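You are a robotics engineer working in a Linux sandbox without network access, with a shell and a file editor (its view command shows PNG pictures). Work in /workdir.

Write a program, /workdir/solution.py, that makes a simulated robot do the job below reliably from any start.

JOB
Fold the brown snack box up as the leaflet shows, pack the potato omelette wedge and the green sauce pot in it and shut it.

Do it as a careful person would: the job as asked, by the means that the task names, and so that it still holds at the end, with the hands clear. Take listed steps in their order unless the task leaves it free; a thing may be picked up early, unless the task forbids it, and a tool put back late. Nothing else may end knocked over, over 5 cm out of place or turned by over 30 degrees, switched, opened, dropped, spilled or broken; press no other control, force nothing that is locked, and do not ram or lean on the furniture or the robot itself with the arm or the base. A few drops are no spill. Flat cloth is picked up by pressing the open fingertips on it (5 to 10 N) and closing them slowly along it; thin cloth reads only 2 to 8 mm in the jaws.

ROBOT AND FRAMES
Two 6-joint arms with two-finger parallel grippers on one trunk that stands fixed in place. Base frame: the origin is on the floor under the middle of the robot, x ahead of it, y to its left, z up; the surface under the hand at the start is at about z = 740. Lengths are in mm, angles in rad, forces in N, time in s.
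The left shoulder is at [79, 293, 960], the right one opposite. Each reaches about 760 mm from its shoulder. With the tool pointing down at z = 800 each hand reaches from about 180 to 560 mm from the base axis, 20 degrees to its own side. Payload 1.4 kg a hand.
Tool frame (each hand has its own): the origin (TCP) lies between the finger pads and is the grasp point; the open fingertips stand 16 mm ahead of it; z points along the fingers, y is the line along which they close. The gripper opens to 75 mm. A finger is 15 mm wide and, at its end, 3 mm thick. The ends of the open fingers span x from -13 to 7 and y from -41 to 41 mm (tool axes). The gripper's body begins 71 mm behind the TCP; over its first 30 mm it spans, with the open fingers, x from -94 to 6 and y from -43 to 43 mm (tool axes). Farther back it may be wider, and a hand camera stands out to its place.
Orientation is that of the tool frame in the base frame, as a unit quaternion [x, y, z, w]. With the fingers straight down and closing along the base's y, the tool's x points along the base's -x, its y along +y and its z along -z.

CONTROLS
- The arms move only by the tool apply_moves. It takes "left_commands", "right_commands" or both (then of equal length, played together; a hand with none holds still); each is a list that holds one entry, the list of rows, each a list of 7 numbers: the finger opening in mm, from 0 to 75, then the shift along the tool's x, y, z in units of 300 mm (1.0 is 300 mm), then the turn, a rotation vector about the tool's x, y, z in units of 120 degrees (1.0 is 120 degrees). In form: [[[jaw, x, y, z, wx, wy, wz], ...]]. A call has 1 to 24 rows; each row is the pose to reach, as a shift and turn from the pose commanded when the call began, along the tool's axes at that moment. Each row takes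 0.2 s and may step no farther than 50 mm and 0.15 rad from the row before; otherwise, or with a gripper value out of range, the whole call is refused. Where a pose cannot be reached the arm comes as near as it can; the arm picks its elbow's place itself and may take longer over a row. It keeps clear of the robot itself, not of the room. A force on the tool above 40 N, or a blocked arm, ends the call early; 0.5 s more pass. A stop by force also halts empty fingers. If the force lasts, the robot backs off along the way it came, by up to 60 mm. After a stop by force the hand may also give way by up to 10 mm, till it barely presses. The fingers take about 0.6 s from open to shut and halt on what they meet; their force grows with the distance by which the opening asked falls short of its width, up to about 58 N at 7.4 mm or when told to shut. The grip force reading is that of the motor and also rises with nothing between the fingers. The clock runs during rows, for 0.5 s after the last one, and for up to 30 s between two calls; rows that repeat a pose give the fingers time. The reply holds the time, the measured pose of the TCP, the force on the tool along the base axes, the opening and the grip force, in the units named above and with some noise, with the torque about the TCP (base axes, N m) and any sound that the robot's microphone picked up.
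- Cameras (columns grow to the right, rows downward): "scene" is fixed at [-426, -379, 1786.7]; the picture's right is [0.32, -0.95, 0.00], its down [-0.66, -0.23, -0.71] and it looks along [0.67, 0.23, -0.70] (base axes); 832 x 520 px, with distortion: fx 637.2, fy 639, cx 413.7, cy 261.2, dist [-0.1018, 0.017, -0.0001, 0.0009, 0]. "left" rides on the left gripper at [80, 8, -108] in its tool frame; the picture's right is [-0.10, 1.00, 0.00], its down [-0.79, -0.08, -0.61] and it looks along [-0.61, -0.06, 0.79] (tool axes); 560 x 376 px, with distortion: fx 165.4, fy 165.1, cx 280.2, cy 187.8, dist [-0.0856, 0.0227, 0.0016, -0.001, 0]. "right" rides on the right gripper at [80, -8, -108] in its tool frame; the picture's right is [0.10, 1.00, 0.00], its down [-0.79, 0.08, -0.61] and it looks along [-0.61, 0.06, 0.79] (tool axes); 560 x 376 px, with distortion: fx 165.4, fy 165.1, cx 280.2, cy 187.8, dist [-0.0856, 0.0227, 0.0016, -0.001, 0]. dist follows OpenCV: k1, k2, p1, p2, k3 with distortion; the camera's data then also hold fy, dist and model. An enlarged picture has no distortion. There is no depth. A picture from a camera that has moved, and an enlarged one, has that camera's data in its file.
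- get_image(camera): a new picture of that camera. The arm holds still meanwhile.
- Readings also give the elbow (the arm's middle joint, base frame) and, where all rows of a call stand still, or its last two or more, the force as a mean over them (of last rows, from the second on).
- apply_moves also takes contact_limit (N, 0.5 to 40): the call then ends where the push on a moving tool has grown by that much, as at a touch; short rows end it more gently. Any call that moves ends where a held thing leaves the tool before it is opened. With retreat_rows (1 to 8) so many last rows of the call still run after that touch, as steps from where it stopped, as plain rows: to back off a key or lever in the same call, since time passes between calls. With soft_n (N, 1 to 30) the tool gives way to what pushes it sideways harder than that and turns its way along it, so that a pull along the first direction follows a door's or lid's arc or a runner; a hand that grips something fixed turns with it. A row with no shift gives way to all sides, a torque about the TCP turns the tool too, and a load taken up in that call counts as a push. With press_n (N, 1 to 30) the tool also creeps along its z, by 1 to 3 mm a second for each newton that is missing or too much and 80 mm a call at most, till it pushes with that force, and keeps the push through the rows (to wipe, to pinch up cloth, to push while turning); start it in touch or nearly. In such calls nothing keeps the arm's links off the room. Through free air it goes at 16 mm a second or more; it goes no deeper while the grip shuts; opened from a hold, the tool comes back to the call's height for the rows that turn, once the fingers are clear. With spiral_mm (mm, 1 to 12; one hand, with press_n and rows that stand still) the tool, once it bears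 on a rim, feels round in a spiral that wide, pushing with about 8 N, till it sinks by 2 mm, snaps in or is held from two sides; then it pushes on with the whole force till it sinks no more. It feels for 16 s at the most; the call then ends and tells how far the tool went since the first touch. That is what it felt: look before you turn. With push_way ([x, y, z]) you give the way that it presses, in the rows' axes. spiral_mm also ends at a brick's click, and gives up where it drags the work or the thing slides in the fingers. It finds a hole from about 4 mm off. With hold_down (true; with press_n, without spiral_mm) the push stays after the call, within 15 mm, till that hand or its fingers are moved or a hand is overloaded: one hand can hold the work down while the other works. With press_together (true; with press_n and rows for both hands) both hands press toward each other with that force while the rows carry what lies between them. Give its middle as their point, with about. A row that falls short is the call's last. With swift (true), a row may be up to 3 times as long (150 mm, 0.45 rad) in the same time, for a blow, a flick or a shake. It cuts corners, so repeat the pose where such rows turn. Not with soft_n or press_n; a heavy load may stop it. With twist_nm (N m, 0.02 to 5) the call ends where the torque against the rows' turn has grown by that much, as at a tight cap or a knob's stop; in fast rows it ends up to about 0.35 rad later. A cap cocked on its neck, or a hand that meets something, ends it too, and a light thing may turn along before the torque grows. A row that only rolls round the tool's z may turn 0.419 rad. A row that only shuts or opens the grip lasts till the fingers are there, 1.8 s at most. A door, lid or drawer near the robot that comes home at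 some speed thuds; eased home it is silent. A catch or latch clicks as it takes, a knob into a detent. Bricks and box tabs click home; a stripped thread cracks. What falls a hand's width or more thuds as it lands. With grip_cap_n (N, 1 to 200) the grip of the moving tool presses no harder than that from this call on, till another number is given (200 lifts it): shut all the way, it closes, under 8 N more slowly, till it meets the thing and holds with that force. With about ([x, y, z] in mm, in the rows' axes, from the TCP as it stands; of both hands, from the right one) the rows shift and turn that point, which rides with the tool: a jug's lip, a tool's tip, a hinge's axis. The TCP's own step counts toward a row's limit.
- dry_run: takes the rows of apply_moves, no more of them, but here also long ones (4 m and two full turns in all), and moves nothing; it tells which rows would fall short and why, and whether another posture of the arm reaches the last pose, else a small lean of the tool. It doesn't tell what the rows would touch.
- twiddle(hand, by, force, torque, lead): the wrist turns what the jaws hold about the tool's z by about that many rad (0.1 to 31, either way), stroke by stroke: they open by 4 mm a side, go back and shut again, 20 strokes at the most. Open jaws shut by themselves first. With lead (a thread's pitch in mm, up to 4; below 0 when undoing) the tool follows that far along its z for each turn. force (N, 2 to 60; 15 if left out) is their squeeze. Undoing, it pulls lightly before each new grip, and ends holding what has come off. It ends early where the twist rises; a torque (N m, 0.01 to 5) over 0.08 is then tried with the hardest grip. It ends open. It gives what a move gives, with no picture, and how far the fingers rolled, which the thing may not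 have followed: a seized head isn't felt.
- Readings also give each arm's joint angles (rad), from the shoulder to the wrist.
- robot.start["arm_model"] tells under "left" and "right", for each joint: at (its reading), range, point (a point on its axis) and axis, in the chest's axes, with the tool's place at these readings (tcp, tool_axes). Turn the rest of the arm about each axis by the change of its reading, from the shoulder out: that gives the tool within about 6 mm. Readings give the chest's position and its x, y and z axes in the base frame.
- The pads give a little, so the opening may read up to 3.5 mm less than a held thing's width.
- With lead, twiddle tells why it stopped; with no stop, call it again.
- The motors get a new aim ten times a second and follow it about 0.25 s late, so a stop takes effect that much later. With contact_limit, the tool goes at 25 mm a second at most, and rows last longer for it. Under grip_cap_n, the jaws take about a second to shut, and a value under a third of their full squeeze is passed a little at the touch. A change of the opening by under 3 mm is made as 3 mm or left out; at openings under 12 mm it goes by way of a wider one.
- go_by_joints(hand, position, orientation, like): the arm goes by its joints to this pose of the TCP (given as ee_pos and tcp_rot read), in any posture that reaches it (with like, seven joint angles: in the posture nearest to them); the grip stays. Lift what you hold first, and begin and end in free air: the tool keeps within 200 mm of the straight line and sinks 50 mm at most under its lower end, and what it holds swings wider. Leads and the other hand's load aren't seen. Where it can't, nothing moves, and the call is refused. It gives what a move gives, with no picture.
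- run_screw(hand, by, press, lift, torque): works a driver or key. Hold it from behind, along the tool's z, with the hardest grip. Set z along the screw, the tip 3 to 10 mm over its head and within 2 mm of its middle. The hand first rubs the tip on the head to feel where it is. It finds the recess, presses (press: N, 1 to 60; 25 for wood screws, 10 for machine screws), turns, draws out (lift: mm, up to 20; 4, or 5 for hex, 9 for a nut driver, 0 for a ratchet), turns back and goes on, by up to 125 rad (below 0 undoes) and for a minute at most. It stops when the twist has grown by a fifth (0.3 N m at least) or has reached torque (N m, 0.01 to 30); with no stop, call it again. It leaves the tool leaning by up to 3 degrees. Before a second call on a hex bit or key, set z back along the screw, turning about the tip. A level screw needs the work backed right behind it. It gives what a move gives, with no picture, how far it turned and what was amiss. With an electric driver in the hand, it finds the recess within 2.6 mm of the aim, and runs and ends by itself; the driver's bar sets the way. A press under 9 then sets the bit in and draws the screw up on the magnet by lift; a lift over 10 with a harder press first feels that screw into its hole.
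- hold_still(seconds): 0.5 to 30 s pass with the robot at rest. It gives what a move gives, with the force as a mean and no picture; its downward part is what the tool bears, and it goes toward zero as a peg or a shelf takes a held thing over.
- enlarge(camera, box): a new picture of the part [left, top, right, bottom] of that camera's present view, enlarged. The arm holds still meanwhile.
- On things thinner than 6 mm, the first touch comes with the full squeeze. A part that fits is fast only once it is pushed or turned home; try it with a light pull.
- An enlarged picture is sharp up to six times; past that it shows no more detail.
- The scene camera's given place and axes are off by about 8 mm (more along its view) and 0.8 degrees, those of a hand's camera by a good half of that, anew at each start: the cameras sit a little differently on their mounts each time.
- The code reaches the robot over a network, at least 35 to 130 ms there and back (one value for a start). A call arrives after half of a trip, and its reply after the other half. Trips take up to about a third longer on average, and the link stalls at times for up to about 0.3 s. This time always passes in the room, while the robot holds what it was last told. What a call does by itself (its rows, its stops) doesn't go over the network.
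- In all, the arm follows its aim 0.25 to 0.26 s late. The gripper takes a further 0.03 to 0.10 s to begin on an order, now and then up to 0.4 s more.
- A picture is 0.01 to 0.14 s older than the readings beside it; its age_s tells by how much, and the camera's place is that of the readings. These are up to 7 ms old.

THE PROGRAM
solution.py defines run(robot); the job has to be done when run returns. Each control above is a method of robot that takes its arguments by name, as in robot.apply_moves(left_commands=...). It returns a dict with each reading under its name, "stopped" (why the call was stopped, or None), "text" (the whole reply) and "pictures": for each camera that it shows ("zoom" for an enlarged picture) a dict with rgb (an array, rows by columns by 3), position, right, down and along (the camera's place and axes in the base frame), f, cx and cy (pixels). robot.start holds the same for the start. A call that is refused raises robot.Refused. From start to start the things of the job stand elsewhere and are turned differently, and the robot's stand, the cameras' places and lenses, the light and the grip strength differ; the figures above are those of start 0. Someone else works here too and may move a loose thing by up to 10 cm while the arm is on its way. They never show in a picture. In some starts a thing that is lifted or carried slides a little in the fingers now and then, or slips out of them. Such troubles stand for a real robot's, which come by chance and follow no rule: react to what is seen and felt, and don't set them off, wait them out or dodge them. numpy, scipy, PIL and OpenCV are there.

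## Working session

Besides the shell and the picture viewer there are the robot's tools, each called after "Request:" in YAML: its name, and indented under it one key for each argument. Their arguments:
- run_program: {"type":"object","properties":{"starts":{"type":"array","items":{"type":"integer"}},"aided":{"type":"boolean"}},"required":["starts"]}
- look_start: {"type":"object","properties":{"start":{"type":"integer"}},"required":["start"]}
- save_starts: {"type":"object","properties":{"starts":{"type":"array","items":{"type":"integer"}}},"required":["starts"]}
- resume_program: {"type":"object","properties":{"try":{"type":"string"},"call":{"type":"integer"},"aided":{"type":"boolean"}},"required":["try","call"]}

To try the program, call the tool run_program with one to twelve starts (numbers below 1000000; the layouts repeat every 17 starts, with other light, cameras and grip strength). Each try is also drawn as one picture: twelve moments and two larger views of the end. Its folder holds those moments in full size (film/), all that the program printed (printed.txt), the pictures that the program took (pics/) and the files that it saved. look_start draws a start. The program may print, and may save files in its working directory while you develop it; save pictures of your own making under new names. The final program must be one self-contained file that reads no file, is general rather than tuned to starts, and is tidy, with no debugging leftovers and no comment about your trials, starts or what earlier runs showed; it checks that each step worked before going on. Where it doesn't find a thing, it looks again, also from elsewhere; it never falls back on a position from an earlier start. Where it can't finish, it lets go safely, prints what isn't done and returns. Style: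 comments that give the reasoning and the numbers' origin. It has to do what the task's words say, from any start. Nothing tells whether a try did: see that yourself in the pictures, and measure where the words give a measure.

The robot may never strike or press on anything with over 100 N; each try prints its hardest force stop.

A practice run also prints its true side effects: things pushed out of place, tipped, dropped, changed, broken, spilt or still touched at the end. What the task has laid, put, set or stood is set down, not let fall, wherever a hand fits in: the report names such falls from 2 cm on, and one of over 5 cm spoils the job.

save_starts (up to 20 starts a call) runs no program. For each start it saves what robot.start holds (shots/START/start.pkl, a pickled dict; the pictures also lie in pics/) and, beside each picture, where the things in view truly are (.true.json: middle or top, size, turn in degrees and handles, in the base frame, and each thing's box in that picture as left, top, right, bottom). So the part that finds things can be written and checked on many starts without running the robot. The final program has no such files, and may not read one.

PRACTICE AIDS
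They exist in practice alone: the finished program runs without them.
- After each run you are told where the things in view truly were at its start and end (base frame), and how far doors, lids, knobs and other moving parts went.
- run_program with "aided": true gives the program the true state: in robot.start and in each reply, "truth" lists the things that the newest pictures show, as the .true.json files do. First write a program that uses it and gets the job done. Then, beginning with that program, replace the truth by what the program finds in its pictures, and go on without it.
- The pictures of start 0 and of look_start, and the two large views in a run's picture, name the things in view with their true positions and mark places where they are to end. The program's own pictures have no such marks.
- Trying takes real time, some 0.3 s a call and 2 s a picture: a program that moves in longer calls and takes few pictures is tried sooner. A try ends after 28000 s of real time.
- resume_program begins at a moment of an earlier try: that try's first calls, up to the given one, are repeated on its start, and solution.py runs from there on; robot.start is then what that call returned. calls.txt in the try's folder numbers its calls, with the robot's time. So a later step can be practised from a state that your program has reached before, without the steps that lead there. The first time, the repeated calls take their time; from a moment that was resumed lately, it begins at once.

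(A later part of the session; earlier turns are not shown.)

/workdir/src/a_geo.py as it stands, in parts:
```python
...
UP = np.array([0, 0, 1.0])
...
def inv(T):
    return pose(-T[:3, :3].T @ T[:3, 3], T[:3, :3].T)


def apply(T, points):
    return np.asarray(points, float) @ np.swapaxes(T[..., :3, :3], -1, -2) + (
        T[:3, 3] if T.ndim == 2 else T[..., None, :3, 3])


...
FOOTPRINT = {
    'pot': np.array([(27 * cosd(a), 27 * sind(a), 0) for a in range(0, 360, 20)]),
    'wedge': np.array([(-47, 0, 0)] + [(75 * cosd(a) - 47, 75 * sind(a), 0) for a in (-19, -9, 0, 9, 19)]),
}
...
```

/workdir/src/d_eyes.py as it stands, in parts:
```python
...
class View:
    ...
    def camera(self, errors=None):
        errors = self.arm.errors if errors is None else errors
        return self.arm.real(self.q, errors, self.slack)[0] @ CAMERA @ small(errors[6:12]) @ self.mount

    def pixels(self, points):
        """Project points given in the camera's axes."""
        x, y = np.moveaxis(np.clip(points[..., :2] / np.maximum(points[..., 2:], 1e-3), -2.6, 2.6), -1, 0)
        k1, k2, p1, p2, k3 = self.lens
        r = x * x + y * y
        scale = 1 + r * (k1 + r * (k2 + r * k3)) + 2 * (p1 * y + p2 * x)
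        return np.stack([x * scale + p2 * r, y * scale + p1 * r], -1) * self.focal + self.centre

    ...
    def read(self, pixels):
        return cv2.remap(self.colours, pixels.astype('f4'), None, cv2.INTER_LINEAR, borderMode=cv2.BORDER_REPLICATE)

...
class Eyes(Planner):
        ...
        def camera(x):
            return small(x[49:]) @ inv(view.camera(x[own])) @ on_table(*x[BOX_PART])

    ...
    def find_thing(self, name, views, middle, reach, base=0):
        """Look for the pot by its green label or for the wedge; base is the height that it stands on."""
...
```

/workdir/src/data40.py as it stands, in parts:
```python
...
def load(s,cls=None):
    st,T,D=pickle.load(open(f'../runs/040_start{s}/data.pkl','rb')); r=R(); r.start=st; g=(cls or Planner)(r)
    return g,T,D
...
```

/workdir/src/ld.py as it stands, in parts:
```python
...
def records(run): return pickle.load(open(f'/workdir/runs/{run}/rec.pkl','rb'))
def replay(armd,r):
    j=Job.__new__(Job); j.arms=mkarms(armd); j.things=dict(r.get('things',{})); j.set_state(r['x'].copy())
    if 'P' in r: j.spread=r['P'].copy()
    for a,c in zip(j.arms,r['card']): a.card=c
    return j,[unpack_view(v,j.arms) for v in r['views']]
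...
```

Request:
run_program:
  starts: [20,85,98,38]
  aided: true

```text
start 20: the program ran to its end; ended at 201 s after 119 calls; force stops 0; side effects: none; picture: runs/075_start20/film.png
truly, at the start (base frame, mm): brown snack box middle [331.0, -57.0, 741.0], turned 120.0 degrees; potato omelette wedge middle [563.0, -10.0, 752.0], turned 91.0 degrees; brown snack box inside top [330.0, -58.0, 742.0], turned 120.0 degrees; green sauce pot middle [393.0, 93.0, 754.0], turned 102.0 degrees; brown snack box left side wall middle [386.0, -155.0, 741.0], turned to -0.0 degrees (shut 90.0, open 0.0); brown snack box left ear middle [463.0, -110.0, 741.0], turned to -0.0 degrees (shut 90.0, open 0.0); brown snack box back wall middle [250.0, -103.0, 741.0], turned to -0.0 degrees (shut 90.0, open 0.0); brown snack box front wall middle [412.0, -11.0, 741.0], turned to -0.0 degrees (shut 90.0, open 0.0); brown snack box right ear middle [353.0, 84.0, 741.0], turned to -0.0 degrees (shut 90.0, open 0.0); brown snack box right side wall middle [276.0, 40.0, 741.0], turned to -0.0 degrees (shut 90.0, open 0.0); brown snack box wall top middle [441.0, 5.0, 741.0], turned to 0.0 degrees (shut 90.0, open 0.0); brown snack box lid middle [172.0, -147.0, 741.0], turned to 0.0 degrees (shut 90.0, open 0.0); brown snack box inner wall middle [470.0, 21.0, 741.0], turned to 0.0 degrees (shut 90.0, open 0.0); brown snack box lid flap middle [98.0, -189.0, 741.0], turned to 0.0 degrees (shut 90.0, open 0.0); leaflet middle [472.0, -460.0, 873.0], turned -135.0 degrees
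truly, at the end (base frame, mm): brown snack box middle [331.0, -57.0, 741.0], turned 120.0 degrees; potato omelette wedge middle [564.0, -8.0, 752.0], turned 90.0 degrees; brown snack box inside top [330.0, -58.0, 742.0], turned 120.0 degrees; green sauce pot middle [393.0, 93.0, 754.0], turned 102.0 degrees; brown snack box inner wall middle [470.0, 21.0, 741.0], turned to 0.0 degrees (shut 90.0, open 0.0); brown snack box wall top middle [441.0, 5.0, 741.0], turned to 0.0 degrees (shut 90.0, open 0.0); brown snack box front wall middle [412.0, -11.0, 741.0], turned to -0.0 degrees (shut 90.0, open 0.0); brown snack box left ear middle [463.0, -110.0, 741.0], turned to -0.0 degrees (shut 90.0, open 0.0); brown snack box right ear middle [353.0, 84.0, 741.0], turned to -0.0 degrees (shut 90.0, open 0.0); brown snack box left side wall middle [386.0, -155.0, 741.0], turned to -0.0 degrees (shut 90.0, open 0.0); brown snack box right side wall middle [276.0, 40.0, 741.0], turned to -0.0 degrees (shut 90.0, open 0.0); leaflet middle [472.0, -460.0, 873.0], turned -135.0 degrees; brown snack box back wall middle [250.0, -103.0, 741.0], turned to -0.0 degrees (shut 90.0, open 0.0); brown snack box lid middle [172.0, -147.0, 741.0], turned to 0.0 degrees (shut 90.0, open 0.0); brown snack box lid flap middle [98.0, -189.0, 741.0], turned to 0.0 degrees (shut 90.0, open 0.0)
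truly, parts that move: brown snack box left side wall turns from 90 (shut) to 0 (open) degrees: -0 at the start, -0 to -0 on the way, -0 at the end; brown snack box left ear turns from 90 (shut) to 0 (open) degrees: -0 at the start, -0 to -0 on the way, -0 at the end; brown snack box back wall turns from 90 (shut) to 0 (open) degrees: -0 at the start, -0 to -0 on the way, -0 at the end; brown snack box front wall turns from 90 (shut) to 0 (open) degrees: -0 at the start, -0 to -0 on the way, -0 at the end; brown snack box right ear turns from 90 (shut) to 0 (open) degrees: -0 at the start, -0 to -0 on the way, -0 at the end; brown snack box right side wall turns from 90 (shut) to 0 (open) degrees: -0 at the start, -0 to -0 on the way, -0 at the end; brown snack box wall top turns from 90 (shut) to 0 (open) degrees: 0 at the start, 0 to 0 on the way, 0 at the end; brown snack box lid turns from 90 (shut) to 0 (open) degrees: 0 at the start, 0 to 0 on the way, 0 at the end
52.1
47.0(0.1):47.1/0.0 46.4(-0.5):46.2/0.9 45.8(0.4):44.3/4.6 >44.3/4.3 z15 t1
47.0(0.5):47.4/0.1 46.4(-0.2):46.5/0.8 45.8(-0.5):45.6/1.2 45.2(0.4):44.3/4.2 >44.3/4.6 z15 t1
47.0(0.1):47.4/0.2 46.4(-0.2):46.5/1.1 45.8(-0.5):45.6/1.6 45.2(0.4):44.3/4.1 >44.3/4.9 z17 t1
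47.0(0.1):47.1/0.0 46.4(-0.2):46.2/1.1 45.8(-0.5):45.6/1.2 45.2(0.4):44.3/3.9 >44.3/3.9 z16 t1
t200 n119

start 85: the program ran to its end; ended at 261 s after 155 calls; force stops 0; side effects: none; picture: runs/075_start85/film.png
truly, at the start (base frame, mm): brown snack box middle [408.0, -17.0, 741.0], turned 139.0 degrees; potato omelette wedge middle [696.0, 28.0, 752.0], turned -152.0 degrees; brown snack box inside top [407.0, -18.0, 742.0], turned 139.0 degrees; green sauce pot middle [537.0, 131.0, 754.0], turned 98.0 degrees; brown snack box right ear middle [381.0, 123.0, 741.0], turned to -0.0 degrees (shut 90.0, open 0.0); brown snack box right side wall middle [323.0, 56.0, 741.0], turned to -0.0 degrees (shut 90.0, open 0.0); brown snack box lid middle [288.0, -156.0, 741.0], turned to 0.0 degrees (shut 90.0, open 0.0); brown snack box front wall middle [468.0, 54.0, 741.0], turned to -0.0 degrees (shut 90.0, open 0.0); brown snack box wall top middle [490.0, 79.0, 741.0], turned to -0.0 degrees (shut 90.0, open 0.0); brown snack box inner wall middle [512.0, 104.0, 741.0], turned to -0.0 degrees (shut 90.0, open 0.0); brown snack box back wall middle [347.0, -88.0, 741.0], turned to -0.0 degrees (shut 90.0, open 0.0); brown snack box lid flap middle [233.0, -220.0, 741.0], turned to 0.0 degrees (shut 90.0, open 0.0); brown snack box left ear middle [550.0, -22.0, 741.0], turned to -0.0 degrees (shut 90.0, open 0.0); brown snack box left side wall middle [493.0, -90.0, 741.0], turned to -0.0 degrees (shut 90.0, open 0.0); leaflet middle [520.0, -425.0, 873.0], turned -129.0 degrees
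truly, at the end (base frame, mm): brown snack box middle [408.0, -17.0, 741.0], turned 139.0 degrees; potato omelette wedge middle [706.0, 29.0, 752.0], turned -142.0 degrees; brown snack box inside top [407.0, -18.0, 742.0], turned 139.0 degrees; green sauce pot middle [537.0, 131.0, 754.0], turned 98.0 degrees; brown snack box left ear middle [550.0, -22.0, 741.0], turned to -0.0 degrees (shut 90.0, open 0.0); brown snack box inner wall middle [512.0, 104.0, 741.0], turned to -0.0 degrees (shut 90.0, open 0.0); brown snack box wall top middle [490.0, 79.0, 741.0], turned to -0.0 degrees (shut 90.0, open 0.0); brown snack box left side wall middle [493.0, -90.0, 741.0], turned to -0.0 degrees (shut 90.0, open 0.0); brown snack box front wall middle [468.0, 54.0, 741.0], turned to -0.0 degrees (shut 90.0, open 0.0); brown snack box right ear middle [381.0, 123.0, 741.0], turned to -0.0 degrees (shut 90.0, open 0.0); brown snack box back wall middle [347.0, -88.0, 741.0], turned to -0.0 degrees (shut 90.0, open 0.0); brown snack box right side wall middle [323.0, 56.0, 741.0], turned to -0.0 degrees (shut 90.0, open 0.0); brown snack box lid middle [288.0, -156.0, 741.0], turned to 0.0 degrees (shut 90.0, open 0.0); leaflet middle [520.0, -425.0, 873.0], turned -129.0 degrees
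truly, parts that move: brown snack box right ear turns from 90 (shut) to 0 (open) degrees: -0 at the start, -0 to -0 on the way, -0 at the end; brown snack box right side wall turns from 90 (shut) to 0 (open) degrees: -0 at the start, -0 to -0 on the way, -0 at the end; brown snack box lid turns from 90 (shut) to 0 (open) degrees: 0 at the start, 0 to 0 on the way, 0 at the end; brown snack box front wall turns from 90 (shut) to 0 (open) degrees: -0 at the start, -0 to -0 on the way, -0 at the end; brown snack box wall top turns from 90 (shut) to 0 (open) degrees: -0 at the start, -0 to -0 on the way, -0 at the end; brown snack box inner wall turns from 90 (shut) to 0 (open) degrees: -0 at the start, -0 to -0 on the way, -0 at the end; brown snack box back wall turns from 90 (shut) to 0 (open) degrees: -0 at the start, -0 to -0 on the way, -0 at the end; brown snack box lid flap turns from 90 (shut) to 0 (open) degrees: 0 at the start, 0 to 0 on the way, 0 at the end
the wedge is not where it was
52.8
47.0(-1.1):46.8/0.0 46.4(-0.5):46.1/1.0 45.8(0.4):44.4/4.2 >44.4/4.6 z11 t1
47.0(0.1):47.3/0.0 46.4(-0.2):46.3/1.6 45.8(-0.4):45.6/1.4 45.2(0.5):44.2/5.0 >44.4/4.7 z20 t0
47.0(0.4):47.3/0.0 46.4(0.0):46.3/0.3 45.8(-0.4):45.6/1.9 45.2(0.5):44.2/5.6 >44.2/4.8 z16 t1
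47.0(0.4):47.3/0.0 46.4(-0.2):46.3/0.7 45.8(-0.6):46.6/1.2 45.2(0.2):45.8/0.1 44.6(0.4):44.9/0.1 44.0(0.0):43.9/0.1 43.4(0.6):43.9/0.0 42.8(0.0):43.0/0.2 42.2(-0.4):42.0/0.2 41.6(0.2):42.0/0.1 >42.0/0.0 z0 t0
t261 n155 !

start 98: the program ran to its end; ended at 187 s after 107 calls; force stops 0; side effects: none; picture: runs/075_start98/film.png
truly, at the start (base frame, mm): brown snack box middle [340.0, -86.0, 741.0], turned 136.0 degrees; potato omelette wedge middle [528.0, 88.0, 752.0], turned 19.0 degrees; brown snack box inside top [339.0, -87.0, 742.0], turned 136.0 degrees; green sauce pot middle [706.0, 96.0, 752.0], turned 118.0 degrees; brown snack box right ear middle [322.0, 55.0, 741.0], turned to -0.0 degrees (shut 90.0, open 0.0); brown snack box inner wall middle [451.0, 28.0, 741.0], turned to -0.0 degrees (shut 90.0, open 0.0); brown snack box wall top middle [428.0, 4.0, 741.0], turned to -0.0 degrees (shut 90.0, open 0.0); brown snack box back wall middle [274.0, -153.0, 741.0], turned to -0.0 degrees (shut 90.0, open 0.0); brown snack box front wall middle [405.0, -20.0, 741.0], turned to -0.0 degrees (shut 90.0, open 0.0); brown snack box right side wall middle [259.0, -8.0, 741.0], turned to -0.0 degrees (shut 90.0, open 0.0); brown snack box lid middle [212.0, -217.0, 741.0], turned to -0.0 degrees (shut 90.0, open 0.0); brown snack box left side wall middle [420.0, -165.0, 741.0], turned to -0.0 degrees (shut 90.0, open 0.0); brown snack box lid flap middle [152.0, -278.0, 741.0], turned to 0.0 degrees (shut 90.0, open 0.0); brown snack box left ear middle [482.0, -101.0, 741.0], turned to -0.0 degrees (shut 90.0, open 0.0)
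truly, at the end (base frame, mm): brown snack box middle [340.0, -86.0, 741.0], turned 136.0 degrees; potato omelette wedge middle [532.0, 88.0, 752.0], turned 16.0 degrees; brown snack box inside top [339.0, -87.0, 742.0], turned 136.0 degrees; green sauce pot middle [706.0, 96.0, 752.0], turned 118.0 degrees; brown snack box inner wall middle [451.0, 28.0, 741.0], turned to -0.0 degrees (shut 90.0, open 0.0); brown snack box wall top middle [428.0, 4.0, 741.0], turned to -0.0 degrees (shut 90.0, open 0.0); brown snack box front wall middle [405.0, -20.0, 741.0], turned to -0.0 degrees (shut 90.0, open 0.0); brown snack box left ear middle [482.0, -101.0, 741.0], turned to -0.0 degrees (shut 90.0, open 0.0); brown snack box right ear middle [322.0, 55.0, 741.0], turned to -0.0 degrees (shut 90.0, open 0.0); brown snack box left side wall middle [420.0, -165.0, 741.0], turned to -0.0 degrees (shut 90.0, open 0.0); leaflet middle [439.0, -477.0, 873.0], turned -156.0 degrees; brown snack box right side wall middle [259.0, -8.0, 741.0], turned to -0.0 degrees (shut 90.0, open 0.0); brown snack box lid middle [212.0, -217.0, 741.0], turned to -0.0 degrees (shut 90.0, open 0.0); brown snack box lid flap middle [152.0, -278.0, 741.0], turned to 0.0 degrees (shut 90.0, open 0.0); brown snack box back wall middle [274.0, -153.0, 741.0], turned to -0.0 degrees (shut 90.0, open 0.0)
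truly, parts that move: brown snack box right ear turns from 90 (shut) to 0 (open) degrees: -0 at the start, -0 to -0 on the way, -0 at the end; brown snack box inner wall turns from 90 (shut) to 0 (open) degrees: -0 at the start, -0 to -0 on the way, -0 at the end; brown snack box wall top turns from 90 (shut) to 0 (open) degrees: -0 at the start, -0 to -0 on the way, -0 at the end; brown snack box back wall turns from 90 (shut) to 0 (open) degrees: -0 at the start, -0 to -0 on the way, -0 at the end; brown snack box front wall turns from 90 (shut) to 0 (open) degrees: -0 at the start, -0 to -0 on the way, -0 at the end; brown snack box right side wall turns from 90 (shut) to 0 (open) degrees: -0 at the start, -0 to -0 on the way, -0 at the end; brown snack box lid turns from 90 (shut) to 0 (open) degrees: -0 at the start, -0 to -0 on the way, -0 at the end; brown snack box left side wall turns from 90 (shut) to 0 (open) degrees: -0 at the start, -0 to -0 on the way, -0 at the end
52.7
47.0(1.7):46.8/1.0 46.4(0.4):44.9/4.5 >44.9/5.2 z25 t0
47.0(-0.1):47.0/0.3 46.4(-0.4):46.2/1.2 45.8(0.4):44.8/5.2 >44.8/4.5 z20 t0
47.0(-0.2):46.8/0.3 46.4(0.5):44.8/4.9 >44.8/4.8 z26 t1
47.0(-0.2):46.9/0.5 46.4(0.5):44.9/5.0 >44.8/5.0 z22 t0
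t187 n107

start 38: the program ran to its end; ended at 258 s after 168 calls; force stops 0; side effects: sb tortilla broken; picture: runs/075_start38/film.png
truly, at the start (base frame, mm): brown snack box middle [399.0, -251.0, 741.0], turned 132.0 degrees; potato omelette wedge middle [595.0, -5.0, 752.0], turned -109.0 degrees; brown snack box inside top [398.0, -251.0, 742.0], turned 132.0 degrees; green sauce pot middle [416.0, 73.0, 752.0], turned 107.0 degrees; brown snack box lid flap middle [200.0, -429.0, 741.0], turned to 0.0 degrees (shut 90.0, open 0.0); brown snack box lid middle [263.0, -372.0, 741.0], turned to -0.0 degrees (shut 90.0, open 0.0); brown snack box back wall middle [330.0, -313.0, 741.0], turned to -0.0 degrees (shut 90.0, open 0.0); brown snack box left side wall middle [474.0, -334.0, 741.0], turned to -0.0 degrees (shut 90.0, open 0.0); leaflet middle [626.0, -415.0, 873.0], turned -136.0 degrees
truly, at the end (base frame, mm): brown snack box middle [399.0, -251.0, 741.0], turned 132.0 degrees; potato omelette wedge middle [592.0, -12.0, 752.0], turned -109.0 degrees; brown snack box inside top [398.0, -251.0, 742.0], turned 132.0 degrees; green sauce pot middle [416.0, 73.0, 752.0], turned 107.0 degrees; brown snack box inner wall middle [518.0, -144.0, 741.0], turned to -0.0 degrees (shut 90.0, open 0.0); brown snack box wall top middle [494.0, -166.0, 741.0], turned to -0.0 degrees (shut 90.0, open 0.0); brown snack box front wall middle [469.0, -188.0, 741.0], turned to -0.0 degrees (shut 90.0, open 0.0); brown snack box right ear middle [391.0, -108.0, 741.0], turned to -0.0 degrees (shut 90.0, open 0.0); brown snack box left ear middle [540.0, -275.0, 741.0], turned to -0.0 degrees (shut 90.0, open 0.0); brown snack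 box right side wall middle [325.0, -167.0, 741.0], turned to -0.0 degrees (shut 90.0, open 0.0); brown snack box left side wall middle [474.0, -334.0, 741.0], turned to -0.0 degrees (shut 90.0, open 0.0); leaflet middle [626.0, -415.0, 873.0], turned -136.0 degrees; brown snack box back wall middle [330.0, -313.0, 741.0], turned to -0.0 degrees (shut 90.0, open 0.0)
truly, parts that move: brown snack box lid flap turns from 90 (shut) to 0 (open) degrees: 0 at the start, 0 to 0 on the way, 0 at the end; brown snack box lid turns from 90 (shut) to 0 (open) degrees: -0 at the start, -0 to -0 on the way, -0 at the end; brown snack box back wall turns from 90 (shut) to 0 (open) degrees: -0 at the start, -0 to -0 on the way, -0 at the end; brown snack box left side wall turns from 90 (shut) to 0 (open) degrees: -0 at the start, -0 to -0 on the way, -0 at the end; brown snack box right side wall turns from 90 (shut) to 0 (open) degrees: -0 at the start, -0 to -0 on the way, -0 at the end; brown snack box front wall turns from 90 (shut) to 0 (open) degrees: -0 at the start, -0 to -0 on the way, -0 at the end; brown snack box right ear turns from 90 (shut) to 0 (open) degrees: -0 at the start, -0 to -0 on the way, -0 at the end; brown snack box wall top turns from 90 (shut) to 0 (open) degrees: -0 at the start, -0 to -0 on the way, -0 at the end
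52.8
47.0(-1.1):47.0/0.4 46.4(-0.5):46.1/0.4 45.8(0.4):45.6/0.0 45.2(0.2):45.6/0.1 44.6(-0.1):44.4/0.0 44.0(-0.5):44.4/0.1 43.4(0.1):43.4/0.1 42.8(-0.2):42.7/0.9 42.2(0.4):40.8/5.4 >40.8/5.2 z14 t1
47.0(-0.4):46.8/0.0 46.4(0.2):46.8/0.1 45.8(-0.1):45.6/0.0 45.2(-0.5):45.6/0.0 44.6(0.1):44.6/0.9 44.0(-0.2):43.7/0.3 43.4(0.4):43.7/0.2 42.8(0.0):43.0/0.3 42.2(-0.4):42.0/1.3 41.6(-0.5):41.5/3.2 >41.5/2.4 z12 t1
47.0(-0.4):46.6/0.1 46.4(0.2):46.6/0.1 45.8(-0.1):45.6/0.0 45.2(0.5):45.6/0.2 44.6(-0.1):44.6/0.1 44.0(-0.5):43.7/0.4 43.4(0.1):43.4/0.0 42.8(-0.2):42.7/0.8 42.2(0.4):40.8/5.0 >40.8/5.1 z13 t1
47.0(-0.1):46.8/0.1 46.4(0.5):46.8/0.0 45.8(0.1):45.8/0.1 45.2(-0.5):44.9/0.1 44.6(0.1):44.9/0.0 44.0(-0.2):43.7/0.1 43.4(0.4):43.7/0.0 42.8(0.0):42.7/0.7 42.2(-0.4):42.0/1.4 41.6(0.5):40.8/4.7 >40.8/4.8 z10 t2
t258 n168
```

```bash
cd /workdir; ./lg 075_start38 59 100 200 | head -50; python - <<'E'
import pickle,numpy as np
for r in ('075_start38','074_start38','075_start20'):
    A,R=pickle.load(open(f'/workdir/runs/{r}/rec.pkl','rb'))
    print(r,[ (x['n'],x['T']) for x in R if x.get('thing')=='wedge'][-1])
E
ls runs/075_start38 runs/075_start38/pics | head -30; grep -n "def grasps" -A28 src/e_strokes.py
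```

```text
 59 see [] 1 201/204 [395.3 -249.8 -48.3] [399 -251 -48] 
 61 pot 0.72 [412 72 0] (array([416., 73., 752]), 107)
 61 wedge 0.60 [584 -16 -108] (array([595., -5., 752]), -109)
 63 wedge 0.64 [585.5 -16 -108 ] (array([595., -5., 752]), -109)
 64 take_up r [-40 291 43] err [-1 -0 2] jaw 74 | [399 -251 -48]
 65 wedge 0.25 None (array([595., -5., 752]), -109)
 66 take_up r [-38 291 9] err [0 -0 2] jaw 74 | [399 -251 -48]
 67 take_up r [-38 289 5] err [0 -2 -2] jaw 53 | [399 -251 -48]
 68 take_up r [-38 289 5] err [0 -2 -2] jaw 50 | [399 -251 -48]
 69 take_up r [-38 289 5] err [0 -2 -2] jaw 47.0/0.4 | [399 -251 -48]
 70 take_up r [-38 289 5] err [1 -2 -2] jaw 50 | [399 -251 -48]
 71 take_up r [-38 289 5] err [1 -2 -2] jaw 46.1/0.4 | [399 -251 -48]
 72 take_up r [-38 289 5] err [1 -2 -2] jaw 50 | [399 -251 -48]
 73 take_up r [-38 289 5] err [1 -2 -3] jaw 46 | [399 -251 -48]
 74 take_up r [-38 289 5] err [1 -2 -3] jaw 49 | [399 -251 -48]
 75 take_up r [-38 289 5] err [1 -2 -3] jaw 46 | [399 -251 -48]
 76 take_up r [-38 289 5] err [1 -2 -3] jaw 48 | [399 -251 -48]
 77 take_up r [-38 289 4] err [1 -2 -3] jaw 44 | [399 -251 -48]
 78 take_up r [-38 289 4] err [1 -2 -3] jaw 48 | [399 -251 -48]
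 79 take_up r [-38 289 4] err [1 -2 -3] jaw 44 | [399 -251 -48]
 80 take_up r [-38 289 4] err [1 -2 -3] jaw 48 | [399 -251 -48]
 81 take_up r [-38 289 4] err [1 -2 -3] jaw 43 | [399 -251 -48]
 82 take_up r [-38 289 4] err [1 -2 -3] jaw 47 | [399 -251 -48]
 83 take_up r [-38 289 4] err [1 -2 -3] jaw 42.7/0.9 | [399 -251 -48]
 84 take_up r [-38 289 4] err [1 -2 -3] jaw 47 | [399 -251 -48]
 85 take_up r [-38 289 4] err [1 -2 -3] jaw 40.8/5.4 | [399 -251 -48]
 86 take_up r [-39 286 19] err [-1 -5 -8] jaw 40.8/5.2 | [399 -251 -48]
 87 take_up r [-43 287 19] err [-4 -4 -8] jaw 40.8/5.2 | [399 -251 -48]
 89 take_up r [-39 287 4] err [0 -4 -3] jaw 40.8/5.2 | [399 -251 -48]
 90 take_up r [-39 287 4] err [0 -4 -3] jaw 56 | [399 -251 -48]
 91 take_up r [-39 289 5] err [-0 -2 -2] jaw 51 | [399 -251 -48]
 92 take_up r [-39 289 5] err [0 -2 -2] jaw 47 | [399 -251 -48]
 93 take_up r [-39 289 5] err [-0 -2 -2] jaw 51 | [399 -251 -48]
 94 take_up r [-39 289 5] err [-1 -2 -2] jaw 47 | [399 -251 -48]
 95 take_up r [-39 289 4] err [-1 -2 -3] jaw 50 | [399 -251 -48]
 96 take_up r [-40 289 4] err [-1 -2 -3] jaw 46 | [399 -251 -48]
 97 take_up r [-40 289 4] err [-1 -2 -3] jaw 49 | [399 -251 -48]
 98 take_up r [-40 289 4] err [-1 -2 -3] jaw 46 | [399 -251 -48]
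 99 take_up r [-40 289 4] err [-1 -2 -3] jaw 49 | [399 -251 -48]
 100 take_up r [-40 289 4] err [-1 -2 -3] jaw 44.6/0.9 | [399 -251 -48]
075_start38 (65, [{'name': 'potato omelette wedge', 'centre': [595.0, -5.0, 752.0], 'size': [75.0, 49.0, 24.0], 'yaw': -109.0, 'tilt': 0, 'foot_top_z': [740.0, 764.0]}])
074_start38 (65, [{'name': 'potato omelette wedge', 'centre': [595.0, -5.0, 752.0], 'size': [75.0, 49.0, 24.0], 'yaw': -109.0, 'tilt': 0, 'foot_top_z': [740.0, 764.0]}])
075_start20 (64, [{'name': 'potato omelette wedge', 'centre': [563.0, -10.0, 752.0], 'size': [75.0, 49.0, 24.0], 'yaw': 91.0, 'tilt': 0, 'foot_top_z': [740.0, 764.0]}])
runs/075_start38:
calls.txt
film
film.png
log.txt
pics
printed.txt
rec.pkl
solution.py

runs/075_start38/pics:
000_left.json
000_left.png
000_right.json
000_right.png
000_scene.json
000_scene.png
010_left.json
010_left.png
012_left.json
012_left.png
014_left.json
014_left.png
018_right.json
018_right.png
020_right.json
020_right.png
023_right.json
023_right.png
027_left.json
320:def grasps(name):
321-    """Hand poses in a thing's frame, with the fingertips 4 mm above its underside; and the cost of each.
322-
323-    Between its converging sides the wedge would be squeezed out like a pip. So one pad lies on a side and
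324-    the other on the opposite corner: both then push along one line.
325-    """
326-    lines = [(np.zeros(3), roll, 0) for roll in range(0, 360, 15)]
327-    if name == 'wedge':
328-        lines = [(FOOTPRINT[name][corner] + turn(z=19 * side + skew) @ [0, 23 * side, 0], 19 * side + skew + roll, abs(skew))
329-                 for corner, side in ((1, 1), (-1, -1)) for roll in (0, 180) for skew in (0, 7, -7)]
330-    poses, costs = [], []
331-    for middle, roll, cost in lines:
332-        # The pads' middle, 3 mm off the tool's axis, crosses that line just under the top: leaning fingers reach well past it.
333-        R = level([roll], (0, 15, 28, 36, 44, 50))
334-        spot = middle + (HEIGHT[name] - 3) * UP + 3 * R[:, :, 0]
335-        poses.append(pose(spot - R[:, :, 2] * ((spot[:, 2] - 4 - lowest(R)) / R[:, 2, 2])[:, None], R))
336-        costs.append(cost + .05 * lean(R))
337-    return np.concatenate(poses), np.concatenate(costs)
338-
339-
340-def rakes(name, place, way, angles):
341-    """Shut fingertips dip 7 mm behind a thing and draw it along; with the camera to one side they lean and reach farthest."""
342-    line = place[:3, 3] - np.outer(np.arange(60), unit(way))
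343-    depth = footprint_distance(name, place, line)
344-    edge, leans = np.argmax(depth > 0), np.array([25, 36, 46, 52, 57, 61] * 2)
345-    R = np.array([turn(z=math.degrees(math.atan2(-way[1], -way[0]))) @ turn(y=-a) @ pointing(90 if k < 6 else -90) for k, a in enumerate(leans)])
346-    T = above(line[edge] - np.outer(7 * np.tan(np.radians(leans)) + 3, unit(way)), R, HEIGHT[name] - 7)
347-    # A side that is met at a slant lets the thing slip away sideways.
348-    slant = 1 - (depth[edge + 5] - depth[edge]) / 5
```

```bash
cd /workdir/src; cat vt.py; grep -n "def find_thing" -B2 -A32 d_eyes.py; grep -n "^FOOTPRINT\|^HEIGHT\|^FOUND\|def like_\|def thing_pattern\|def agreement\|def match\|def by_colour" -A9 *.py | grep -v "^x_" | cut -d- -f3- | head -120
```

```text
# python vt.py run n... : pictures of thing records, zoomed on the thing
exec(open('/workdir/src/ld.py').read())
ims=[]
for spec in sys.argv[1:]:
  run,*ns=spec.split(','); armd,R=records(run)
  for n in ns:
    for r in R:
      if r['n']==int(n) and 'thing' in r and r['views']:
        j,V=replay(armd,r); v=V[0]; im=cv2.resize(v.rgb[...,::-1],None,fx=3,fy=3,interpolation=cv2.INTER_CUBIC)
        c=(v.pixels(apply(inv(v.camera()),np.array([r['args'][0]],float)))[0]*3).astype(int); x0=int(np.clip(c[0]-260,0,1680-520)); y0=int(np.clip(c[1]-170,0,1128-400))
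        o=im[y0:y0+400,x0:x0+520].copy(); cv2.putText(o,f'{run[-2:]}:{n} {r["r"]:.2f}',(4,20),0,.7,(0,255,255),2); ims.append(o)
while len(ims)%3: ims.append(ims[0]*0)
cv2.imwrite('/workdir/v.png',np.vstack([np.hstack(ims[i:i+3]) for i in range(0,len(ims),3)]))
368-        return np.where(np.isinf(hits), np.maximum(lit, shaded), lit), seen & (hits > 1)
369-
370:    def find_thing(self, name, views, middle, reach, base=0):
371-        """Look for the pot by its green label or for the wedge; base is the height that it stands on."""
372-        gauge, yaws, size = (by_colour(like_pot), [0], .8) if name == 'pot' else (self.wedge_gauge, range(0, 360, 3), .95)
373-        cell = 4 if reach > 150 else 1.5
374-        pattern = outline_pattern([FOOTPRINT[name] * size], base + HEIGHT[name], 8, cell)
375-        place, score = match(views, gauge, pattern, middle, reach, cell, yaws)
376-        self.things.pop(name, None)
377-        if score > FOUND:
378-            self.things[name] = shift(place, base * UP)
379-        return score
380-
381-    def follow(self, views, shifted=1):
382-        """Fit the box to new pictures; if its edges are not where they were, search around for it."""
383-        views = sorted(views, key=lambda view: -len(silhouette(view, self.box, self.angles)[0]))
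384-        self.doubt(BOX_PART, np.multiply([2, 2, .5], shifted))
385-        before = self.state(), self.spread
386-        agree, sought = np.sum([self.fit(view) for view in views], 0)
387-        if agree < .75 * sought:
388-            first = self.state(), self.spread
389-            self.set_state(before[0])
390-            self.spread = before[1].copy()
391-            self.doubt(BOX_PART, [15, 15, 5])
392-            x, y, yaw = flat(self.box)
393-            self.box = match(views, by_colour(like_card), box_pattern(self.angles), (x, y), 130, 8, yaw + np.arange(-40, 41, 5))[0]
394-            second = np.sum([self.fit(view, (22, 14, 8, 4, 3)) for view in views], 0)
395-            if second[0] > max(1.15 * agree + 5, .5 * second[1]):
396-                return second
397-            # A fit that most edges gainsay would only spoil what is known of the arms.
398-            x, self.spread = first if agree > .35 * sought else before
399-            self.set_state(x)
400-        return agree, sought
401-
402-    def scan(self, views, ranges):
a_geo.py:159:HEIGHT = {'pot': 25, 'wedge': 24}
a_geo.py:160:FOOTPRINT = {
    'pot': np.array([(27 * cosd(a), 27 * sind(a), 0) for a in range(0, 360, 20)]),
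    'wedge': np.array([(-47, 0, 0)] + [(75 * cosd(a) - 47, 75 * sind(a), 0) for a in (-19, -9, 0, 9, 19)]),
}


def panel_frames(angles):
    """For each panel, the pose that takes it from the flat blank to its folded place."""
    frames = {'floor': np.eye(4)}
    for name in CREASES:

d_eyes.py:72:def like_card(yellow, red, light):
    return 1.8 - np.maximum(abs(yellow) / .03, abs(red) / .05)


d_eyes.py:76:def like_drawing(yellow, red, light):
    return (yellow + .06) / .025


d_eyes.py:80:def like_floor(yellow, red, light):
    return (red - yellow - .18) / .04


d_eyes.py:84:def like_pot(yellow, red, light):
    return np.minimum(yellow - .05, -.2 - red) / .08


d_eyes.py:88:def like_wedge(yellow, red, light):
    return np.minimum(np.minimum(yellow + red - .11, red - .03), (light + 1.3) / 3) / .05


d_eyes.py:92:def like_lit_wedge(yellow, red, light):
    return np.minimum(like_wedge(yellow, red, light), (light + .55) / .15)


d_eyes.py:96:def by_colour(test):
    """A gauge tells for a view and a grid of points how well each passes a test, and which are in sight."""
    def gauge(view, points):
        colours, seen = view.sample(points)
        return np.clip(test(*np.moveaxis(colours - view.arm.card, -1, 0)), -1, 1), seen
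    return gauge


d_eyes.py:104:def agreement(views, gauge, points):
    """The gauge's verdict on a grid of points, as a mean over the views that see them; 0 where none does."""
    verdicts, seen = np.swapaxes([gauge(view, points) for view in views], 0, 1)
    return ((verdicts * seen).sum(0) / np.maximum(seen.sum(0), 1)).astype('f4')


def table_grid(middle, reach, cell):
    ticks = np.arange(-reach, reach + cell / 2, cell)
    return np.stack(np.meshgrid(middle[0] + ticks, middle[1] + ticks, [TABLE], indexing='ij'), -1)[:, :, 0]


d_eyes.py:115:def match(views, gauge, pattern, middle, reach, cell, yaws):
    """Slide and turn a pattern of (x, y, z, weight) over the table; give the best pose and its score.

    The score is 1 where all of the pattern is seen and agrees.
    """
    rim = math.ceil(norm(pattern[:, :2]).max() / cell)
    grid = table_grid(middle, cell * (reach // cell + rim), cell)
    levels = {z: agreement(views, gauge, grid + z * UP) for z in np.unique(pattern[:, 2])}
    best = None, -1
    for yaw in yaws:

d_eyes.py:238:FOUND = .3  # a pattern scores 0.5 to 0.9 on its thing and up to about 0.2 elsewhere
JITTER = np.array([.3] * 3 + [.0012] * 3)  # what the arm model misses at each picture: mm and rad


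class Eyes(Planner):
    """Keeps the estimates of the arms, the box and the things up to date from pictures."""

    def __init__(self, robot):
        super().__init__(robot)
        self.spread = np.diag(np.r_[ERROR_SPREAD, ERROR_SPREAD, [30, 30, 6], [.01] * 10] ** 2)


if __name__=='__main__':
  for k in sys.argv[1:]:
    t=time.time(); r=Fake(int(k)); G=r.g=Dry(r); G.k=int(k)
    try: G.work(); end=G.not_done() or 'OK'
    except Stuck as e: end='STUCK '+str(e)
    except Exception: end='ERR '+repr(sys.exc_info()[1])[:80]+str([(f.name,f.lineno) for f in traceback.extract_tb(sys.exc_info()[2])[-2:]])
    print(k,end,flat(LAY[G.k]['box']).round(),'calls',r.n,'pics',r.pics,'sim',round(r.t),'cpu',round(time.time()-t),'\n   ',*G.log,flush=True)
```

```bash
cd /workdir/src; export OMP_NUM_THREADS=1; python vt.py 075_start38,63,65 075_start85,63,65; ls -la ../v.png v.png 2>/dev/null
```

```text
-rw-r--r-- 1 agent agent 386840 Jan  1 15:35 ../v.png
```

View /workdir/v.png

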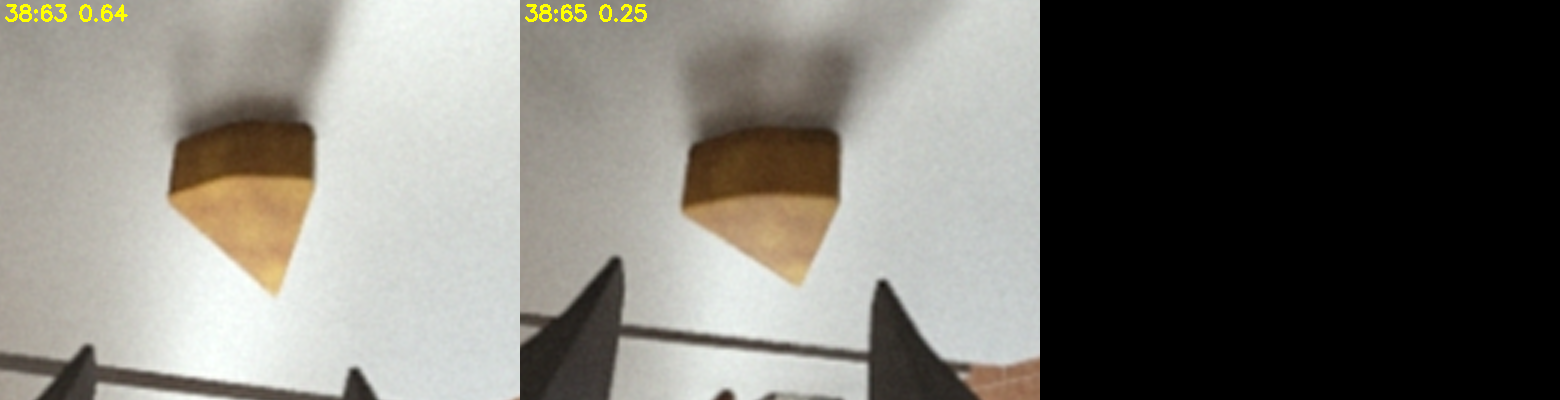

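```bash
cd /workdir/src; sed -n 352,369p d_eyes.py; cat ld.py; sed -n 20,70p d_eyes.py
```

```text
        floor, best = np.maximum(agreement(views, by_colour(like_floor), grid), 0).ravel(), -1
        for angle in range(-70, 71):
            inward = np.array([cosd(angle), sind(angle)])
            counts, depths = np.histogram((grid[..., :2] @ inward).ravel(), inward @ self.box[:2, 3] + np.arange(-400, 40, 4), weights=floor)
            step = np.correlate(counts, [1] * 5 + [-1] * 5)
            if step.max() > best:
                best, self.edge = step.max(), (inward, depths[step.argmax() + 5])

    def wedge_gauge(self, view, points):
        """The wedge's top is told by its brightness. In shade it is as dark as its sides; there a point counts if both
        ends of the upright through it have the wedge's colour, unless the box is behind, whose shaded card has it too.
        """
        lit, seen = by_colour(like_lit_wedge)(view, points)
        shaded = np.min([by_colour(like_wedge)(view, points - z * UP)[0] for z in (0, HEIGHT['wedge'] - 3)], 0)
        eye, local = (inv(self.box) @ view.camera())[:3, 3], apply(inv(self.box), points).reshape(-1, 3)
        hits = panel_hits(panel_frames(self.angles), eye, local).min(0).reshape(lit.shape)
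        return np.where(np.isinf(hits), np.maximum(lit, shaded), lit), seen & (hits > 1)

# offline access to a run's states and records
import sys,pickle,time,glob
for f in ('a_geo','b_arm','c_room','d_eyes','e_strokes','f_hands','g_job'): exec(compile(open(f'/workdir/src/{f}.py').read(),f+'.py','exec'))
np.set_printoptions(precision=2,suppress=True,linewidth=200)
def mkarms(ds):
    arms=[Arm.__new__(Arm) for _ in HANDS]
    for a,x in zip(arms,ds): a.__dict__.update(x)
    return arms
def unpack_view(d,arms):
    v=View.__new__(View); v.__dict__.update(d); v.arm=arms[d['arm']=='right']; v.rgb=cv2.imdecode(d['png'],1); v.colours=colours_of(v.rgb); return v
def state(run,n):
    d=pickle.load(open(f'/workdir/runs/{run}/state{n}.pkl','rb')); j=Job.__new__(Job); arms=mkarms(d['arms'])
    j.__dict__.update(d,arms=arms,overview=[unpack_view(v,arms) for v in d['overview']]); [setattr(v.arm,'view',v) for v in j.overview]; return j
def records(run): return pickle.load(open(f'/workdir/runs/{run}/rec.pkl','rb'))
def replay(armd,r):
    j=Job.__new__(Job); j.arms=mkarms(armd); j.things=dict(r.get('things',{})); j.set_state(r['x'].copy())
    if 'P' in r: j.spread=r['P'].copy()
    for a,c in zip(j.arms,r['card']): a.card=c
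    return j,[unpack_view(v,j.arms) for v in r['views']]
def draw(j,v,angles=None,scale=2):
    im=cv2.resize(np.clip(v.rgb*1.0,0,255).astype('u1')[...,::-1],None,fx=scale,fy=scale,interpolation=cv2.INTER_CUBIC); A=angles or j.angles
    P=apply(inv(v.camera())@j.box,folded(panel_frames(A),EDGE_PANEL,np.c_[EDGES[:,2:4],np.full(len(EDGES),.8)]))
    for p in v.pixels(P[P[:,2]>15]): cv2.circle(im,tuple(np.rint((p+.5)*scale).astype(int).tolist()),1,(255,0,0),-1)
    for p in silhouette(v,j.box,A)[2]: cv2.circle(im,tuple(np.rint((p+.5)*scale).astype(int).tolist()),1,(0,0,255),-1)
    return im
        self.mount = inv(arm.nominal(arm.q)[0] @ CAMERA) @ told
        self.focal = np.array([picture['f'], picture.get('fy', picture['f'])])
        self.centre = np.array([picture['cx'], picture['cy']]) - .5
        self.lens = picture.get('dist', np.zeros(5))
        self.size = np.array(picture['rgb'].shape[1::-1])
        self.colours = colours_of(picture['rgb'])
        # Spheres that stand for whatever of the robot may be in the way.
        self.spheres = np.r_[hand_points(FINE, arm.tips(), arm.opening), arm_points(mate, mate.tips(), mate.opening)]
        self.radii = np.r_[FINE[:, 3] + 3, ARM_RADII + 15]

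    def moved(self, T):
        """The view that this camera would have with the shut fingertips at that pose."""
        view = copy.copy(self)
        view.q, view.slack = self.arm.posture(T)[0], 0
        view.spheres, view.radii = hand_points(FINE, T, 0), FINE[:, 3] + 6
        return view

    def camera(self, errors=None):
        errors = self.arm.errors if errors is None else errors
        return self.arm.real(self.q, errors, self.slack)[0] @ CAMERA @ small(errors[6:12]) @ self.mount

    def pixels(self, points):
        """Project points given in the camera's axes."""
        x, y = np.moveaxis(np.clip(points[..., :2] / np.maximum(points[..., 2:], 1e-3), -2.6, 2.6), -1, 0)
        k1, k2, p1, p2, k3 = self.lens
        r = x * x + y * y
        scale = 1 + r * (k1 + r * (k2 + r * k3)) + 2 * (p1 * y + p2 * x)
        return np.stack([x * scale + p2 * r, y * scale + p1 * r], -1) * self.focal + self.centre

    def within(self, pixels, margin=2):
        return ((pixels > margin) & (pixels < self.size - 1 - margin)).all(-1)

    def read(self, pixels):
        return cv2.remap(self.colours, pixels.astype('f4'), None, cv2.INTER_LINEAR, borderMode=cv2.BORDER_REPLICATE)

    def unhidden(self, points):
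        """Whether the robot leaves the line of sight to these points free."""
        eye = self.camera()[:3, 3]
        rays, offsets = points - eye, self.spheres - eye
        along, length = unit(rays) @ offsets.T, norm(rays)[..., None]
        hit = (along > 0) & (along < length) & ((offsets ** 2).sum(1) - along ** 2 < self.radii ** 2)
        beam = [eye[0] + rays[..., 0] * np.clip((z - eye[2]) / (rays[..., 2] - 1e-9), 0, 1) for z in (793, 859)]
        return ~hit[..., norm(offsets) > 55].any(-1) & (np.minimum(*beam) > 176)

    def sample(self, points):
        """The colours at a grid of points in the base frame, and which of them are in sight."""
        local = apply(inv(self.camera()), points)
        pixels = self.pixels(local)
        return self.read(pixels), self.within(pixels) & (local[..., 2] > 20) & self.unhidden(points)
```

```bash
cd /workdir/src; export OMP_NUM_THREADS=1; cat > vw.py <<'E'
# python vw.py run... : overlay of the wedge's fit on its close pictures
exec(open('/workdir/src/ld.py').read())
ims=[]
for run in sys.argv[1:]:
  armd,R=records(run)
  for r in R:
    if r.get('thing')=='wedge' and len(r['views'])==1 and len(r['args'])==3 and r['args'][1]==120:
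        j,V=replay(armd,r); v=V[0]; sc=j.find_thing('wedge',V,*r['args']); K=2.5
        im=cv2.resize(v.rgb[...,::-1],None,fx=K,fy=K,interpolation=cv2.INTER_CUBIC)
        px=lambda P:((v.pixels(apply(inv(v.camera()),P))+.5)*K)
        if 'wedge' in j.things:
            for z in (0,24): cv2.polylines(im,[np.rint(px(apply(j.things['wedge'],FOOTPRINT['wedge']+z*UP))).astype('i4')],True,(255,0,0) if z else (0,0,255),1)
        c=px(np.array([r['args'][0]],float))[0].astype(int); x0=int(np.clip(c[0]-130,0,im.shape[1]-260)); y0=int(np.clip(c[1]-75,0,im.shape[0]-220))
        o=im[y0:y0+220,x0:x0+260].copy(); cv2.putText(o,f'{run[:3]}_{run[9:]}:{r["n"]} {sc:.2f}',(4,14),0,.5,(255,0,255),1); ims.append(o)
while len(ims)%6: ims.append(ims[0]*0)
cv2.imwrite('/workdir/v.png',np.vstack([np.hstack(ims[i:i+6]) for i in range(0,len(ims),6)]))
E
python vw.py 075_start38 075_start85 075_start20 073_start98 073_start87 067_start77 062_start20 062_start38
```

```text
(no output)
```

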